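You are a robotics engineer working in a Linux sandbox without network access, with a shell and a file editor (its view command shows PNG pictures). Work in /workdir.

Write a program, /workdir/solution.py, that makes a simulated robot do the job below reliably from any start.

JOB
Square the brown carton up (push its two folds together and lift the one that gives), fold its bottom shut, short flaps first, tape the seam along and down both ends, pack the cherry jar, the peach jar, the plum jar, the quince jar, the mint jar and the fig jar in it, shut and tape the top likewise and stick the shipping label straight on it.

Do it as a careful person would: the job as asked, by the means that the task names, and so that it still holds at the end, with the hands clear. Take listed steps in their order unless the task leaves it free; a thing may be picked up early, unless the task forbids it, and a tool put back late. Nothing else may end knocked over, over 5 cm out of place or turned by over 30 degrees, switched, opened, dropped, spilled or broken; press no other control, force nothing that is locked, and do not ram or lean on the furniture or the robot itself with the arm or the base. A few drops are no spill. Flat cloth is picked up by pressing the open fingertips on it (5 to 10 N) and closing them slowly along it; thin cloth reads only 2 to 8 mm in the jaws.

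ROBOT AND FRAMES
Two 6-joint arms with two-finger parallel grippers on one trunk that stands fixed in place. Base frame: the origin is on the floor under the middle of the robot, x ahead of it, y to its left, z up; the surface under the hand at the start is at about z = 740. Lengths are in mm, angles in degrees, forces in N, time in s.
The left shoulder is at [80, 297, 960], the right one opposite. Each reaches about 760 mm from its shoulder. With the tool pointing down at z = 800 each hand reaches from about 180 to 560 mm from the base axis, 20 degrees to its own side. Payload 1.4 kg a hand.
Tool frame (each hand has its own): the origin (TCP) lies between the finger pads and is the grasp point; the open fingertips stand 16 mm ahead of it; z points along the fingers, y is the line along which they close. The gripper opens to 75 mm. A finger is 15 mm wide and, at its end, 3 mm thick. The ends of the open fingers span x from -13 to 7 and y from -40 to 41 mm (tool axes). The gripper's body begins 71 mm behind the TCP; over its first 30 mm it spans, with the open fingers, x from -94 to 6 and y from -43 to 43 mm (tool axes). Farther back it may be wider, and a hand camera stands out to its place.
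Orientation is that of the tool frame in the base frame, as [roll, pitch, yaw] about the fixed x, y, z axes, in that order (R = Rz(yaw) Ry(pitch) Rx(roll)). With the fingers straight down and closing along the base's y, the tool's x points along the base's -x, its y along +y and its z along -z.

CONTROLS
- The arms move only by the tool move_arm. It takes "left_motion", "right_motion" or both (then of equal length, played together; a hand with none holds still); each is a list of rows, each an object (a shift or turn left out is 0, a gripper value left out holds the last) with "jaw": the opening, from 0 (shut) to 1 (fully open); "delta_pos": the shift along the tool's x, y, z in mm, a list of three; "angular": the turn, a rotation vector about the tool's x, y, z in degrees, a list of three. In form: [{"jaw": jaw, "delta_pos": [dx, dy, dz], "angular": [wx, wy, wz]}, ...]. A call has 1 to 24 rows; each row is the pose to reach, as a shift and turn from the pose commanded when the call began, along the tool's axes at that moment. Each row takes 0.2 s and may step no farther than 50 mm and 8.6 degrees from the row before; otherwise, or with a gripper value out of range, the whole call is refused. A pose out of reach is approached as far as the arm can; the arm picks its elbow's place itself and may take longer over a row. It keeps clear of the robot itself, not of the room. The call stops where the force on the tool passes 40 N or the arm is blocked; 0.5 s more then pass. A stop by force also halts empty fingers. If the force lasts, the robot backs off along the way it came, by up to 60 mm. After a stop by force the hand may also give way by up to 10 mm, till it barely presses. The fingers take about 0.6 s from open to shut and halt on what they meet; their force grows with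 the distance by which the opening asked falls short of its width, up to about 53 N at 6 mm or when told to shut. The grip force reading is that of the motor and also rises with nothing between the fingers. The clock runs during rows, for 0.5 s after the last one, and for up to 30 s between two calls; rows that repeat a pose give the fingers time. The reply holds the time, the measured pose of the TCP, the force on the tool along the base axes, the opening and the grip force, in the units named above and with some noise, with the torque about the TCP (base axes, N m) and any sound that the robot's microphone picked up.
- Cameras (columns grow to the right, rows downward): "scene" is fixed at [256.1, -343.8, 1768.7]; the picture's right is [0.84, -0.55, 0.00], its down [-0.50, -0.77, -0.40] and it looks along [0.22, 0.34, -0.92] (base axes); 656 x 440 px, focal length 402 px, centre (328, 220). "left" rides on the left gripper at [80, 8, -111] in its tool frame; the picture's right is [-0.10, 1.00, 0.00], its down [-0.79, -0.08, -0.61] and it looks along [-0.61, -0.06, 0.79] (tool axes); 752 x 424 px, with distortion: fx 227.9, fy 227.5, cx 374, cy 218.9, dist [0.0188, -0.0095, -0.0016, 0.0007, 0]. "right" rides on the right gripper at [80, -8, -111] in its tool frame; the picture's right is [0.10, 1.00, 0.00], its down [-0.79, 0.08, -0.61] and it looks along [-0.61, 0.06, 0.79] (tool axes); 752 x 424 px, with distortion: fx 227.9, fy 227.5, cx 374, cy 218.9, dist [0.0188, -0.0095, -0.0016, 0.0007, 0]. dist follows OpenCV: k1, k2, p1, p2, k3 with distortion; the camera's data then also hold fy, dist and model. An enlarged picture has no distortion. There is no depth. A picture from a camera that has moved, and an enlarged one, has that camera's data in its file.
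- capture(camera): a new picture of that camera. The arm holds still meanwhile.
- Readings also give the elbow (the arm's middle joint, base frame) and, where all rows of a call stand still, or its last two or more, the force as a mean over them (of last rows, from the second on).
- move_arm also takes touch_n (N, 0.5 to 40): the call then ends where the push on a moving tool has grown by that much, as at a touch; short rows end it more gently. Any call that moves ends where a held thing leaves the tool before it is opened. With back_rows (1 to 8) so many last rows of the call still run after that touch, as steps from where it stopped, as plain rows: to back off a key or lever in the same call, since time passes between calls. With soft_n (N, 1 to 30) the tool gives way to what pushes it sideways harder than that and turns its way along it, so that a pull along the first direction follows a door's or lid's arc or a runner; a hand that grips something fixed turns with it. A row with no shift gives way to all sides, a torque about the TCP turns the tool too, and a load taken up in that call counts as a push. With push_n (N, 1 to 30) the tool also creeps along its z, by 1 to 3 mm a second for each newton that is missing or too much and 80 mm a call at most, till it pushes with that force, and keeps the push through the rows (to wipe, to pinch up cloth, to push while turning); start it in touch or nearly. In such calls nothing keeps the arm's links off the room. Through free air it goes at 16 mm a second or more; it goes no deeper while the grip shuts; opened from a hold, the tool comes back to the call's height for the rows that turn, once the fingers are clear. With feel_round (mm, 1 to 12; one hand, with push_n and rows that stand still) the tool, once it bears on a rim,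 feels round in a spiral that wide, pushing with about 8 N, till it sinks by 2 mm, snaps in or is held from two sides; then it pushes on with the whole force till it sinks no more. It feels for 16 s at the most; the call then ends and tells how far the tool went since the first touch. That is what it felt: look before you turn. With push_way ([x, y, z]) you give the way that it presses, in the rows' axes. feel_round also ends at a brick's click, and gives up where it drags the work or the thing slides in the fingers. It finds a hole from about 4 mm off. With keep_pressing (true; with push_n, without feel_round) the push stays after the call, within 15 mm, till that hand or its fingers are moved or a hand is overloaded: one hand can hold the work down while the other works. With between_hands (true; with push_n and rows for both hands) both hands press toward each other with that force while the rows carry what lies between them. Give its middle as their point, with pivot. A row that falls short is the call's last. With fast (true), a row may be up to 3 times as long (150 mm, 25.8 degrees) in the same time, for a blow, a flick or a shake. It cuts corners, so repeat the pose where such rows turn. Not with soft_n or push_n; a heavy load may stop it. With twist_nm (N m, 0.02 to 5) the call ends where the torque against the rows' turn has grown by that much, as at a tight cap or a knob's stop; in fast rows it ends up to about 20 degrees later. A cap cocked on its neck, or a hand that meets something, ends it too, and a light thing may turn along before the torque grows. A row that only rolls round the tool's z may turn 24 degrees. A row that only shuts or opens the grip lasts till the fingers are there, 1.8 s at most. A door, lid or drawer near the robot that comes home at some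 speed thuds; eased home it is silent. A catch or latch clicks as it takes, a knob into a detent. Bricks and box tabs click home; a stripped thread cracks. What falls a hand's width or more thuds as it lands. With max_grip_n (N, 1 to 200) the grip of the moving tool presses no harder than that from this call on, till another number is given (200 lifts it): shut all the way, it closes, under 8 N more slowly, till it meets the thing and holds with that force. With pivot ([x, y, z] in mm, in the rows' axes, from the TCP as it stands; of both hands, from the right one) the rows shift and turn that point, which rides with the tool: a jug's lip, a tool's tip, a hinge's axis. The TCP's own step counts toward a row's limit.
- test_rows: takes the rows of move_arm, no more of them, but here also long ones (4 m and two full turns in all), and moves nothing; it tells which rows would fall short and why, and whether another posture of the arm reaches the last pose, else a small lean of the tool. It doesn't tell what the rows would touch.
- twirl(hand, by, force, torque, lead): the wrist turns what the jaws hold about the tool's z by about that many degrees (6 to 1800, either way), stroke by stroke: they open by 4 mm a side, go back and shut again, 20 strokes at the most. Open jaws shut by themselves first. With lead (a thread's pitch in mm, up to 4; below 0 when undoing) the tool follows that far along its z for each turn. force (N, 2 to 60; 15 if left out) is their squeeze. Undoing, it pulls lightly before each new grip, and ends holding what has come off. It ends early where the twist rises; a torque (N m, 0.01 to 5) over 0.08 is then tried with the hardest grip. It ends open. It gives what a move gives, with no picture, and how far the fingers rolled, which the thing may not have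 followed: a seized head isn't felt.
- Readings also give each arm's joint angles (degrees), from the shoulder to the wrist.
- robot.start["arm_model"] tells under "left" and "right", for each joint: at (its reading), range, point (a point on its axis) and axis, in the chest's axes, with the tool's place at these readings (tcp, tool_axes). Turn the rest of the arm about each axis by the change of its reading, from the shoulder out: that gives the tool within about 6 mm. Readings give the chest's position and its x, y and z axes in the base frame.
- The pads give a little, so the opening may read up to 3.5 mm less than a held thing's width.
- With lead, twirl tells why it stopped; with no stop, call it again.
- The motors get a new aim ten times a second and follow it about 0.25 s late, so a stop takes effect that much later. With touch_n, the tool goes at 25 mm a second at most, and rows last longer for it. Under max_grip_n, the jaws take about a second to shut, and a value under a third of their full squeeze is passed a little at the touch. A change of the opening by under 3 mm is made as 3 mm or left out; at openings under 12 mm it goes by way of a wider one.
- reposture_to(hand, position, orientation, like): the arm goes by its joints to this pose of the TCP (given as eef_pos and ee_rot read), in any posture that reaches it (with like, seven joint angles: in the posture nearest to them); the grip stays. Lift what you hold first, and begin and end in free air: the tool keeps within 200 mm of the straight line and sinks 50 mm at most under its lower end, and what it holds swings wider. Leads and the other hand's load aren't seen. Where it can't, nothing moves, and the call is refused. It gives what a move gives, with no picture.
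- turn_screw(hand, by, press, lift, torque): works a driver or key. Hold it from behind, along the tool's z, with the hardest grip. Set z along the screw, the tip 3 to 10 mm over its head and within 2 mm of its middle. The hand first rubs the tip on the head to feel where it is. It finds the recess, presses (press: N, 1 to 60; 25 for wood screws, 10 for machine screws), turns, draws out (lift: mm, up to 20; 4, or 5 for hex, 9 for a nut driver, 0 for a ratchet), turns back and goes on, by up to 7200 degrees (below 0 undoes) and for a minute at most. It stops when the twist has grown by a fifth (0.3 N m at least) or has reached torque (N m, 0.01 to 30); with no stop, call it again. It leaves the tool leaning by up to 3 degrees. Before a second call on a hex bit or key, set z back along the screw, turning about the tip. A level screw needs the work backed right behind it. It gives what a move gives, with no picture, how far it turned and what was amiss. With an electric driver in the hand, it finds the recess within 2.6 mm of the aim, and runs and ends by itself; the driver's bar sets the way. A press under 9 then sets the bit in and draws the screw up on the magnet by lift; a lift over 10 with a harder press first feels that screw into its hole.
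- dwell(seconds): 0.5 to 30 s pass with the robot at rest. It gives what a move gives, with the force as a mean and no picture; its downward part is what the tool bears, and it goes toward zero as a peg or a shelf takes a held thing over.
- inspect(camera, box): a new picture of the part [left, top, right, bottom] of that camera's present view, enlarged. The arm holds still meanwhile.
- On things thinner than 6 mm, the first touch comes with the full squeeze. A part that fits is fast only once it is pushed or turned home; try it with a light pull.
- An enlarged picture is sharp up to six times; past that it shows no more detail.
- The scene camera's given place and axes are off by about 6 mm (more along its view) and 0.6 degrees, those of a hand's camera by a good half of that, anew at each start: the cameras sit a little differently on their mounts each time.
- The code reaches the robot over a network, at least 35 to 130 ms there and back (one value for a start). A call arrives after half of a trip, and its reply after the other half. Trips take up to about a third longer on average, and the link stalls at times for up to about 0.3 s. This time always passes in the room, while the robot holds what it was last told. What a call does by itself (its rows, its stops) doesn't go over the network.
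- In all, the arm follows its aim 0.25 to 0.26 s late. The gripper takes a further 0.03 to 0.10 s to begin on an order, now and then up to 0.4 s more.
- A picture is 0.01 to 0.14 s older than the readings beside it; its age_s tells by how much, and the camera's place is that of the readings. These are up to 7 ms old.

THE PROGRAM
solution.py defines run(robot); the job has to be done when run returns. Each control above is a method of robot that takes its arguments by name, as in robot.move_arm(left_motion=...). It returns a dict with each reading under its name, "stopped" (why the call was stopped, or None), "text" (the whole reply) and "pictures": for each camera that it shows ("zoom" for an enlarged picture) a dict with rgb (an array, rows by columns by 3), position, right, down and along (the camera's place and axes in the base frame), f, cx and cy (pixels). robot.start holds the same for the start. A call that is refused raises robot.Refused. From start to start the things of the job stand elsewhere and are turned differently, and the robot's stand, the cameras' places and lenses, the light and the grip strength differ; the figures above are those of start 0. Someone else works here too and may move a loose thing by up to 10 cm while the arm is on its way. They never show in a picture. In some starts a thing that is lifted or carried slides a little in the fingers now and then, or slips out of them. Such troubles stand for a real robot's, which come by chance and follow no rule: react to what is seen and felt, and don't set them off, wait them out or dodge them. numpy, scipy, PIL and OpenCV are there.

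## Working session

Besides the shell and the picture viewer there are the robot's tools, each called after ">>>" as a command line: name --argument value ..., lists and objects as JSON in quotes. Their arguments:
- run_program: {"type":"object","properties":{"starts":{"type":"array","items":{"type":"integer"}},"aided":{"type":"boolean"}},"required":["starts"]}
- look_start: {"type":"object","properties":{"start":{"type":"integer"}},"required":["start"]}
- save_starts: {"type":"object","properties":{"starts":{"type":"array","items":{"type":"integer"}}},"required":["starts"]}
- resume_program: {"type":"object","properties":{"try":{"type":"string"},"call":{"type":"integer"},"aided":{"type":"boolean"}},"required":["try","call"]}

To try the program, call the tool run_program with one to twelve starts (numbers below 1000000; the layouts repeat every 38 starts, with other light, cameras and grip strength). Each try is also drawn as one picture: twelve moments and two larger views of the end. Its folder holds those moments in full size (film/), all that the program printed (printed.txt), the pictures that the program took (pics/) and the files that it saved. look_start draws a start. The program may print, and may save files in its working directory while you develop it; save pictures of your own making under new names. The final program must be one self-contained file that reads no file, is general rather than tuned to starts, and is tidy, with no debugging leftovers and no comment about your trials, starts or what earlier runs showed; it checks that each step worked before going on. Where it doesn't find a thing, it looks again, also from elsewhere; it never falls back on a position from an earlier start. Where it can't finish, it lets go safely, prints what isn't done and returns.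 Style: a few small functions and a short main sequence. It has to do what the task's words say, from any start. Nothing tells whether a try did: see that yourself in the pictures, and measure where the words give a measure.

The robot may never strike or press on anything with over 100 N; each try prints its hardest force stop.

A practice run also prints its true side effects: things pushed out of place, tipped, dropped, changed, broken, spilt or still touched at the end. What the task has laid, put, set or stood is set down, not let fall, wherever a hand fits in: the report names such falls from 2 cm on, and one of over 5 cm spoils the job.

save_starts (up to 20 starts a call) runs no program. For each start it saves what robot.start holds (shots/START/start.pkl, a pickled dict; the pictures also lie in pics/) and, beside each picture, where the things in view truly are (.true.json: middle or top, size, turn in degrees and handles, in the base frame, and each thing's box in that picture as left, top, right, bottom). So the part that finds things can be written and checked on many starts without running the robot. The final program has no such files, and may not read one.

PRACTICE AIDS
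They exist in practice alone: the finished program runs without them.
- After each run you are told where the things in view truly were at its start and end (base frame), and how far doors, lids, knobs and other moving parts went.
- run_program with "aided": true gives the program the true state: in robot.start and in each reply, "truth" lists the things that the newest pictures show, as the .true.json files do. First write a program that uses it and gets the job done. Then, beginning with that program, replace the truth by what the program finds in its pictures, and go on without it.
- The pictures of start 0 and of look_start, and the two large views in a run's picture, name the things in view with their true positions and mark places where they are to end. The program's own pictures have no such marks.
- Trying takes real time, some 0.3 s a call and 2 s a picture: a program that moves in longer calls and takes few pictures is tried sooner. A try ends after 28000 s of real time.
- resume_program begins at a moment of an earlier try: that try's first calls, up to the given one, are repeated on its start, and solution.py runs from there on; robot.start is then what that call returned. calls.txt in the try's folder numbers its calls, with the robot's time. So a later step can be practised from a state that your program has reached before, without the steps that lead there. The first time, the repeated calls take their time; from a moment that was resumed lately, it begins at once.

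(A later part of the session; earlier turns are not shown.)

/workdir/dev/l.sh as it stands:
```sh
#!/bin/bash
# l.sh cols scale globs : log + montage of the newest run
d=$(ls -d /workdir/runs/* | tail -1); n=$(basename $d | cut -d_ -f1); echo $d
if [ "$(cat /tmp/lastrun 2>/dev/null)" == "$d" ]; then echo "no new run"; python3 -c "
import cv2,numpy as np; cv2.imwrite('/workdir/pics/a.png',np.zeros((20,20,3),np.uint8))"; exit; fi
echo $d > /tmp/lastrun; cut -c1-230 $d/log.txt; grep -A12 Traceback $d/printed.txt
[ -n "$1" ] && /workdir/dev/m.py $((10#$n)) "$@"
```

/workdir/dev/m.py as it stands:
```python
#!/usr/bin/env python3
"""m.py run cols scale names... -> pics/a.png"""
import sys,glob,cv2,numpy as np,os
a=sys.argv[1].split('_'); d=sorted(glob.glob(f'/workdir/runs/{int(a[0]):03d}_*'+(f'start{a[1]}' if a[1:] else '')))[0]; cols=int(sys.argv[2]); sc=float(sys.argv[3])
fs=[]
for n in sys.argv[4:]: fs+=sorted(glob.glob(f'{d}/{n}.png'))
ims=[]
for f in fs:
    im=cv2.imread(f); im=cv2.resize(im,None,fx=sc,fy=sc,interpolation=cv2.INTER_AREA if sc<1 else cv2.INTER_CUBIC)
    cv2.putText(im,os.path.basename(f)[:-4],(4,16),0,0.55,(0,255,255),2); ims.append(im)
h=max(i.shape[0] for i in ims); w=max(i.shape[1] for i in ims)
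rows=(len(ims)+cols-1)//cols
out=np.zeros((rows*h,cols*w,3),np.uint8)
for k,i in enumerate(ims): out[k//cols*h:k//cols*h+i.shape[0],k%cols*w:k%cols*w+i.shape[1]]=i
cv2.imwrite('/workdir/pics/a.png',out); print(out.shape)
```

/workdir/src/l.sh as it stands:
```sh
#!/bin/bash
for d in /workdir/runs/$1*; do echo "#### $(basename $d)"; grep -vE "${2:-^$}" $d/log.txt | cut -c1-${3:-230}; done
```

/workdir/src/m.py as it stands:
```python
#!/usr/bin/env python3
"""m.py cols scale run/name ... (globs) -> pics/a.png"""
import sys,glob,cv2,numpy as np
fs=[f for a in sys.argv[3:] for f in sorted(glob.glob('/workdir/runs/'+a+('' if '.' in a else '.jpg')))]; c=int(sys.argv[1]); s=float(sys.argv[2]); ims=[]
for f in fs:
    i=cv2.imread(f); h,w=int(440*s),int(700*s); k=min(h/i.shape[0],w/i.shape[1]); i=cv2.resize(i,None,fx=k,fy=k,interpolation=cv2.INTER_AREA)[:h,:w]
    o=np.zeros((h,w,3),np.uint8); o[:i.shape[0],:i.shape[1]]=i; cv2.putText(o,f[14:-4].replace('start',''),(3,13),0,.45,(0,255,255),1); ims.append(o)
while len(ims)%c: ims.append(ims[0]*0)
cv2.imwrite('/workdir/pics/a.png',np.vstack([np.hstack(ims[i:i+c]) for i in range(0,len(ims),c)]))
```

```bash
cd /workdir/src; ./l.sh 079 | sed -E 's/ [a-z]+:-?[0-9]+//g' | cut -c1-250 | head -36
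```

```text
#### 079_start20
== 7 turn_over call 390 t 0
 shift ['left', 'right'] to [390 -40] -7 ease 18
 [396] | l [482 14 873] off [4 -0 12] P[-1 -3 -8] w0.0 | r [362 -105 862] off [2 -2 1] P[3 1 -2] w0.0
 [398] | l [485 9 874] off [8 -4 13] P[-14 -6 -12] w0.0 | r [366 -104 863] off [4 -3 2] P[10 11 1] w0.0
 [402] | l [346 45 873] off [-5 -1 19] P[-0 -23 -10] w0.0 | r [331 -117 848] off [1 -4 -6] P[3 16 2] w0.0
 [404] | l [351 45 869] off [0 -2 15] P[-1 -8 -8] w0.0 | r [334 -120 843] off [4 -6 -11] P[0 4 2] w0.0
405 ["left joints allow a turn about the tool's z of: [140.0, -100.0]", "right joints allow a turn about the tool's z of: [100.0, -140.0]"] [12 44 88 62 38 16] [5 0.4 1 -8.9 -0.1 6 ] [-0 47 98 68 38 17] [5.4 -0.2 -0.3 -7 -4.5 6.9]
 [406] | l [353 80 868] off [-2 -1 14] P[-3 -3 -7] w0.0 | r [325 -150 853] off [-0 -2 -0] P[-1 -1 0] w0.0
407 ["left joints allow a turn about the tool's z of: [60.0, -190.0]"] [7 -24 102 75 64 -52] [5.8 68.9 -14 -14.3 -23.2 67.9] [-0 47 98 68 38 17] [-0 0.3 -0.1 0.6 0.5 -0.6]
408 ["right joints allow a turn about the tool's z of: [190.0, -60.0]"] [7 -24 102 75 64 -53] [2.5 -2.8 4.2 -2.6 3.1 0.3] [10 -27 106 71 67 -52] [-9.6 74.6 -8.8 -3 -28.6 68.7]
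411 ["left joints allow a turn about the tool's z of: [150.0, -100.0]"] [28 -3 85 76 67 21] [-18.5 -23.8 21.9 -4 0.2 -74.1] [10 -27 106 71 67 -53] [0.3 -0.2 0 0.4 0.6 -0.1]
413 ["left joints allow a turn about the tool's z of: [60.0, -190.0]"] [6 -24 102 74 63 -52] [23.6 19.2 -12.9 -0.5 7.6 75.7] [10 -27 106 71 67 -53] [0.3 -0.2 0 0.4 0.6 -0.1]
414 ["right joints allow a turn about the tool's z of: [40.0, -210.0]"] [6 -24 102 74 62 -53] [2.8 -2.7 4.2 -3.8 2.5 0.4] [50 -23 102 71 97 72] [-40.2 -4.7 4 0.3 -29.1 -125.1]
416 ["right joints allow a turn about the tool's z of: [190.0, -60.0]"] [6 -24 102 74 62 -54] [2.8 -2.7 4.2 -3.8 2.5 0.5] [10 -27 106 71 66 -52] [41 4.6 -3.9 0.7 31.4 125.4]
TROUBLE 1 the carton was not found see_carton:1047 < tip_over:1344 < turn_over:1349
 [416] | l [283 230 1080] off [4 1 11] P[15 -13 -34] w0.0 | r [275 -229 1067] off [-4 -0 -1] P[1 1 -1] w0.0
 [417] tr1 est [340 -33 -7 90 90 90 90 90] [90 90 90 90 90] true [334 -34 861] az -13 up -1.00
FAILED Trouble('turn_over')
 [417] | l [283 230 1080] off [4 1 11] P[15 -13 -34] w0.0 | r [275 -229 1067] off [-4 -0 -1] P[1 1 -1] w0.0
 [418] fail est [340 -33 -7 90 90 90 90 90] [90 90 90 90 90] true [334 -34 861] az -13 up -1.00
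```

```bash
cd /workdir/src; wc -l *.py
```

```text
   170 arms.py
    14 b.py
     7 cache.py
   114 dev.py
     8 ed.py
   137 fetch.py
   127 fold.py
   184 geo.py
     9 m.py
    52 main.py
    46 o.py
    44 off.py
    88 pack.py
   143 plan.py
   113 room.py
   155 shift.py
   195 sight.py
   107 square.py
   104 survey.py
     5 t.py
    34 t1.py
    20 t10.py
     8 t11.py
    15 t12.py
    26 t13.py
    25 t14.py
    12 t15.py
    11 t16.py
     9 t17.py
    30 t18.py
    17 t19.py
     4 t2.py
     5 t20.py
     6 t3.py
    26 t4.py
    20 t5.py
    11 t6.py
    28 t7.py
    55 t8.py
    20 t9.py
    85 tape.py
   148 things.py
     8 v.py
     1 w.py
    22 x1.py
    16 x2.py
    10 x3.py
     7 x4.py
    28 x5.py
    17 x6.py
     9 x7.py
  2555 total
```

```bash
cd /workdir/src; cat geo.py arms.py
```

```text
"""Erects, packs, tapes and labels a carton. Millimetres, degrees and newtons; poses are 4 x 4 matrices in the base frame."""
from contextlib import suppress

import cv2
import numpy as np
from numpy.linalg import inv, norm
from scipy.linalg import block_diag
from scipy.ndimage import gaussian_filter1d
from scipy.optimize import linear_sum_assignment
from scipy.spatial.transform import Rotation

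TABLE = 740.0
LEFT, RIGHT = SIDES = ('left', 'right')
BOTH = 'both'
SIGN = {LEFT: 1, RIGHT: -1}
X, Y, Z = np.eye(3)
DOWN = np.diag([-1.0, 1.0, -1.0])


class Trouble(Exception):
    """A step did not go as meant."""


# ---------------------------------------------------------------- geometry

def vec(*v):
    return np.array(v, float)


def unit(v):
    return np.asarray(v, float) / norm(v, axis=-1, keepdims=True)


def sincos(deg):
    return np.sin(np.radians(deg)), np.cos(np.radians(deg))


def bearing(v):
    return np.degrees(np.arctan2(v[1], v[0]))


def wrapped(deg, period=360):
    return (deg + period / 2) % period - period / 2


def turn(w):
    return cv2.Rodrigues(np.radians(np.asarray(w, float)))[0]


def rot(axis, deg):
    return turn(unit(axis) * deg)


def rotvec(R):
    return np.degrees(Rotation.from_matrix(R).as_rotvec())


def frame(z, x):
    """Axes with the third along z and the first as near to x as can be."""
    z = unit(z)
    x = unit(x - np.dot(x, z) * z)
    return np.column_stack([x, np.cross(z, x), z])


def pose(p, R=np.eye(3)):
    T = np.eye(4)
    T[:3, :3], T[:3, 3] = R, p
    return T


def placed(x, y, yaw, z=TABLE):
    return pose((x, y, z), rot(Z, yaw))


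def held(p, R, spot=(0, 0, 16)):
    """The pose with axes R that brings this spot of the tool (by default its tip) to p."""
    return pose(p - R @ vec(*spot), R)


def touching(p, R):
    """The pose with axes R in which the shut fingertips just touch a level face at p."""
    return raised(held(p, R), 3 * abs(R[2, 1]) + max(-7 * R[2, 0], 11 * R[2, 0]))


def at(T, p):
    return np.asarray(p, float) @ np.swapaxes(T[..., :3, :3], -1, -2) + (T[:3, 3] if T.ndim == 2 else T[..., None, :3, 3])


def raised(T, height):
    return pose(T[:3, 3] + height * Z, T[:3, :3])


def nudged(T, twist):
    return pose(T[:3, 3] + twist[:3], turn(twist[3:]) @ T[:3, :3])


def gap(A, B):
    """The shift and turn that take pose A to pose B."""
    return np.r_[B[:3, 3] - A[:3, 3], rotvec(B[:3, :3] @ A[:3, :3].T)]


def between(A, B, share):
    return nudged(A, share * gap(A, B))


def grid(*axes):
    return np.stack(np.meshgrid(*axes, indexing='ij'), -1).reshape(-1, len(axes)).astype(float)


# ---------------------------------------------------------------- the arms' build

LIMITS = np.array([[-148, 148], [-88, 118], [2, 175], [-88, 88], [2, 178], [-118, 118]], float)
WRIST, LENS = vec(-44, 0, -166.3), vec(80, 0, -111)
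STIFFNESS = vec(5.3, 4.6, 4.6, 0.29, 0.27, 0.18)
FRICTION = vec(0.06, 0.25, 0.15, 0.9, 0.85, 1.0)
BACKLASH = vec(0.16, 0.08, 0.05, 0.45, 0.43, 0.53)
# An arm's hidden faults: joint zeros, sag under gravity, mounting, link lengths, camera mount.
FAULT_MEAN = vec(0, 0, -.4, 0, .2, 0, .04, .07, .6, .35, *[0] * 5, -.5, -.8, 0, 0, 0, 1, 0, 0, 0)
FAULT_SPREAD = vec(.8, .8, 1, 2.2, 1.4, 2.8, .05, .12, .35, .3, 5, 4, 3, .3, .3, 1.6, 1.6, 1.5, 3.4, 2.6, 3.6, .35, .3, .3)


def chain(side, q):
    """Joint places, joint axes and the tool's pose at the six joint angles q."""
    s = SIGN[side]
    places = [vec(x, 300 * s, z) for x, z in ((60, 919), (80, 960), (80, 1224), (325, 1284), (325, 1210), (325, 1175))]
    T, P, A = np.eye(4), [], []
    for p, a, deg in zip(places, (-s * Z, Y, Y, Y, s * X, s * Z), q - vec(0, 0, 90, 90, 90, 0)):
        P.append(at(T, p))
        A.append(T[:3, :3] @ a)
        T = T @ held(p, turn(a * deg), p)
    return np.array(P), np.array(A), T @ pose((281, 300 * s, 1043.7), DOWN)


def joints(side, T):
    """The joint angles that put the tool at T (one pose or many); the elbow's passes its end where T is too far."""
    s, R, upper, fore = SIGN[side], T[..., :3, :3], 264, np.hypot(245, 60)
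    w = T[..., :3, 3] + R @ WRIST - (60, 300 * s, 960)
    swing = np.arctan2(w[..., 1], w[..., 0])
    c, n = np.cos(swing), np.sin(swing)
    z, x, w = [(c * v[..., 0] + n * v[..., 1], c * v[..., 1] - n * v[..., 0], v[..., 2]) for v in (R[..., 2], R[..., 0], w)]
    pitch, lean = np.arctan2(-z[0], -z[2]), np.arcsin(np.clip(z[1], -1, 1))
    c, n = np.cos(pitch), np.sin(pitch)
    out, up = w[0] + 74 * n - 20, w[2] + 74 * c
    stretch = (out ** 2 + up ** 2 - upper ** 2 - fore ** 2) / (2 * upper * fore)
    bend = np.arccos(np.clip(stretch, -1, 0.997))
    shoulder = np.arctan2(out, up) - np.arctan2(fore * np.sin(bend), upper + fore * np.cos(bend))
    elbow = bend + np.arctan2(60, 245)
    roll = np.arctan2(-np.sin(lean) * (n * x[0] + c * x[2]) - np.cos(lean) * x[1], n * x[2] - c * x[0])
    wrist = wrapped(pitch - shoulder - elbow + np.pi, 2 * np.pi)
    return np.degrees(np.stack([-s * swing, shoulder, elbow - np.maximum(stretch - 0.997, 0), wrist, np.pi / 2 + s * lean, s * roll], -1))


def margin(side, T):
    """About how many degrees the arm has to spare at T, before a joint's end, full stretch or the trunk."""
    q = joints(side, T)
    ends = np.minimum(q - LIMITS[:, 0], LIMITS[:, 1] - q).min(-1)
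    parts = at(T, [WRIST, LENS + (25, 0, 0)])
    trunk = np.maximum(parts[..., 0] - (185, 150), parts[..., 2] - (975, 945)).min(-1)
    return np.minimum(np.minimum(ends, (q[..., 2] - 28) / 1.5), trunk / 3)


def faults(side, q):
    """How each fault shifts and turns the tool (6 x 24); the first six are the joints' own turns."""
    P, A, T = chain(side, q)

    def spin(axis, centre):
        return np.r_[np.radians(np.cross(axis, T[:3, 3] - centre)), axis]

    def slide(axis):
        return np.r_[axis, 0, 0, 0]

    masses = [(1.45, (P[1] + P[2]) / 2), (1.0, (P[2] + P[3]) / 2), (0.45, 0.3 * P[3] + 0.7 * P[4]), (0.4, P[5]), (0.7, at(T, (-35, 0, -90)))]
    turns = [spin(a, c) for a, c in zip(A, P)]
    sags = [turns[j] * sum(A[j] @ np.cross(c - P[j], -0.00981 * m * Z) for m, c in masses[j - 1:]) for j in (1, 2, 3, 4)]
    mounting = [slide(a) for a in (X, Y, Z)] + [spin(a, P[0]) for a in (X, Y)]
    lengths = [slide(unit(P[j + 1] - P[j])) for j in (1, 2, 3)]
    camera = [slide(a) for a in T[:3, :3].T] + [spin(a, at(T, LENS)) for a in T[:3, :3].T]
    return np.array(turns + sags + mounting + lengths + camera).T


def gaze(target, azimuth, dip, spin=0, distance=380):
    """The tool's pose from which its camera sees the target clear of the fingers, looking along azimuth and down by dip."""
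    R = rot(Z, azimuth) @ rot(Y, dip - 90) @ DOWN @ rot(Z, spin)
    return held(target - distance * R[:, 2], R @ rot(Y, 15), LENS)


# ---------------------------------------------------------------- moving the arms

class Arm:
    """One arm: what it was last told, what it bears, and how its true pose differs from its readings."""

    def __init__(self, side, reply):
        self.side, self.fault, self.jaw, self.fingers = side, FAULT_MEAN, 75.0, pose((0, 1.8 * SIGN[side], -1))
        self.unload()
        self.read(reply)
        self.rebase()

    def unload(self):
        self.thing, self.grip, self.load = None, None, np.zeros((0, 3))
        self.spot, self.weight, self.centre = vec(0, 0, 12), 0.0, np.zeros(3)

    def read(self, reply):
        s = self.side
        self.reading = pose(reply[s + '_eef_pos'], Rotation.from_euler('xyz', reply[s + '_ee_rot'], degrees=True).as_matrix())
        self.angles, self.width = np.delete(reply[s + '_joint angles'], 2), reply[s + '_grip_width']

    def rebase(self):
        self.told, self.q, self.drift, self.push = self.reading, self.angles, np.zeros(6), np.zeros(3)
        self.goal = self.true()

    def learn(self, fault):
        self.goal = nudged(self.goal, faults(self.side, self.angles)[:, :18] @ (fault - self.fault)[:18])
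        self.fault = fault

    def lag(self):
        return joints(self.side, self.told) - self.angles

    def slack(self):
        return -BACKLASH * np.clip(self.lag() / FRICTION, -1, 1)

    def true(self):
        F = faults(self.side, self.angles)
        return nudged(self.reading, F[:, :18] @ self.fault[:18] + F[:, :6] @ self.slack()) @ self.fingers

    def behind(self):
        """How far the working spot of the tool falls short of its goal."""
        return at(self.goal, self.spot) - at(self.true(), self.spot)

    def give(self, q, spot):
        """Degrees that each joint gives way for a newton at this spot of the tool."""
        P, A, T = chain(self.side, q)
        return np.cross(A, at(T, spot) - P) / 1000 / STIFFNESS[:, None]

    def sag(self, q):
        return self.weight * self.give(q, self.centre)[:, 2]

    def force(self):
        """The force with which the working spot pushes, from how far the joints give way."""
        doubt = FRICTION + 0.25
        return np.linalg.lstsq(self.give(self.angles, self.spot) / doubt[:, None], (self.lag() - self.sag(self.angles)) / doubt, rcond=None)[0]

    def order(self, T, push):
        """The pose to command so that the tool, coming along its path and pushing, truly gets to T."""
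        q = self.q
        for _ in range(2):
            q = joints(self.side, nudged(T @ inv(self.fingers), -faults(self.side, q)[:, :18] @ self.fault[:18]))
        self.drift, self.q = np.clip(self.drift + (q - self.q) / 0.3, -1, 1), q
        q = q + 0.9 * self.drift * (FRICTION + BACKLASH) + self.give(q, self.spot) @ push + self.sag(q)
        return chain(self.side, np.clip(q, np.maximum(LIMITS[:, 0] + 0.5, (-180, -180, 18.2, -180, 0, -180)), LIMITS[:, 1] - 0.5))[2]


class Rig:
    """Both arms, driven by true poses."""

    def __init__(self, robot):
        self.robot, self.heard = robot, ''
        self.arm = {s: Arm(s, robot.start) for s in SIDES}

    def call(self, name, **args):
        reply = getattr(self.robot, name)(**args)
        self.heard += reply['text'].partition('heard:')[2].partition('\n')[0]
        if 'left_eef_pos' in reply:
            for arm in self.arm.values():
                arm.read(reply)
        return reply

    def goal(self, side):
        return self.arm[side].goal

    def settle(self, side):
        """Makes the commanded pose known again after a stop."""
        T = self.arm[side].reading
        self.arm[side].rebase()
        try:
            self.call('reposture_to', hand=side, position=T[:3, 3].tolist(), orientation=Rotation.from_matrix(T[:3, :3]).as_euler('xyz', degrees=True).tolist())
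        except self.robot.Refused:
            pass

    def rows(self, paths, pushes, step):
        """Cuts the hands' paths into rows; each holds the hands' goals and the poses to command for them."""
        legs = max(map(len, paths.values()))
        paths = {s: [self.goal(s)] + path + path[-1:] * (legs - len(path)) for s, path in paths.items()}

        def pieces(starts, ends, shift, swing):
            gaps = np.array([gap(starts[s], ends[s]) for s in paths])
            count = int(max(norm(gaps[:, :3], axis=1).max() / shift, norm(gaps[:, 3:], axis=1).max() / swing) - 1e-6) + 1
            return [(k / count, {s: between(starts[s], ends[s], k / count) for s in paths}) for k in range(1, count + 1)]

        last, rows = {s: self.arm[s].told for s in paths}, []
        for leg in range(legs):
            for share, goals in pieces({s: p[leg] for s, p in paths.items()}, {s: p[leg + 1] for s, p in paths.items()}, step, np.clip(step / 5, 4, 7.5)):
                share = (leg + share) / legs
                orders = {s: self.arm[s].order(goals[s], (1 - share) * self.arm[s].push + share * pushes[s]) for s in paths}
                rows += [(goals, part) for _, part in pieces(last, orders, 49, 8.4)]
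                last = orders
        return rows

    def move(self, paths, step=30.0, jaw=None, push=None, hold=0, **options):
        """Plays the hands' paths together, step mm a row, ending with these jaw openings and pushes."""
        paths = {s: [path] if isinstance(path, np.ndarray) else list(path) for s, path in paths.items()}
        pushes = {s: np.asarray((push or {}).get(s, self.arm[s].push), float) for s in paths}
        for s, width in (jaw or {}).items():
            self.arm[s].jaw = float(np.clip(width, 0, 75))
        rows = self.rows(paths, pushes, step)
        rows += rows[-1:] * hold
        for first in range(0, len(rows), 24):
            part = rows[first:first + 24]
            motion = {s + '_motion': [{'jaw': self.arm[s].jaw / 75, 'delta_pos': D[:3, 3].tolist(), 'angular': rotvec(D[:3, :3]).tolist()}
                                      for D in (inv(self.arm[s].told) @ orders[s] for _, orders in part)] for s in paths}
            reply = self.call('move_arm', **motion, **options)
            for s in paths:
                self.arm[s].goal, self.arm[s].told, self.arm[s].push = part[-1][0][s], part[-1][1][s], pushes[s]
            self.check(reply)

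    def check(self, reply):
        """A stop is a trouble, and so is a pose that a hand has stayed well short of."""
        short = [s for s in SIDES if f'{s} hand out of reach' in reply['text']]
        far = any(norm(self.arm[s].behind()) > 15 for s in short)
        for s in SIDES if reply['stopped'] else short:
            self.settle(s)
        if reply['stopped'] or far:
            raise Trouble(reply['stopped'] or 'a pose was out of reach')

    def go(self, side, *path, jaw=None, push=None, **options):
        self.move({side: path or [self.goal(side)]}, jaw=None if jaw is None else {side: jaw}, push=None if push is None else {side: push}, **options)

    def press(self, paths, pushes, step=6):
        """Brings the tools into touch, and only then builds up their pushes."""
        self.move(paths, step)
        self.move({s: [self.goal(s)] * 3 for s in pushes}, push=pushes)

    def touch_down(self, side, T, heights):
        """Lowers the tool through these heights over T until something bears it. Returns how far above T that is."""
        for height in heights:
            self.go(side, raised(T, height), step=3)
            if self.arm[side].behind()[2] < -3.5:
                break
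        return height - self.arm[side].behind()[2]

    def lift(self, height, *sides):
        """Takes the tools' pushes off, and only then lifts them."""
        self.move({s: [self.goal(s)] * 2 for s in sides}, push=dict.fromkeys(sides, 0 * Z))
        self.move({s: raised(self.goal(s), height) for s in sides}, step=15)

    def grip(self, side, width, **options):
        self.go(side, jaw=width, hold=3, **options)
        return self.arm[side].width


def sweep(side, A, B, count=None):
    """A way from A to B on which the joints turn evenly."""
    a, b = joints(side, A), joints(side, B)
    count = count or int(max(np.abs(b - a).max() / 6, norm(gap(A, B)[:3]) / 35, norm(gap(A, B)[3:]) / 6.5)) + 1
    return [chain(side, a + (b - a) * k / count)[2] for k in range(1, count)] + [B]
```

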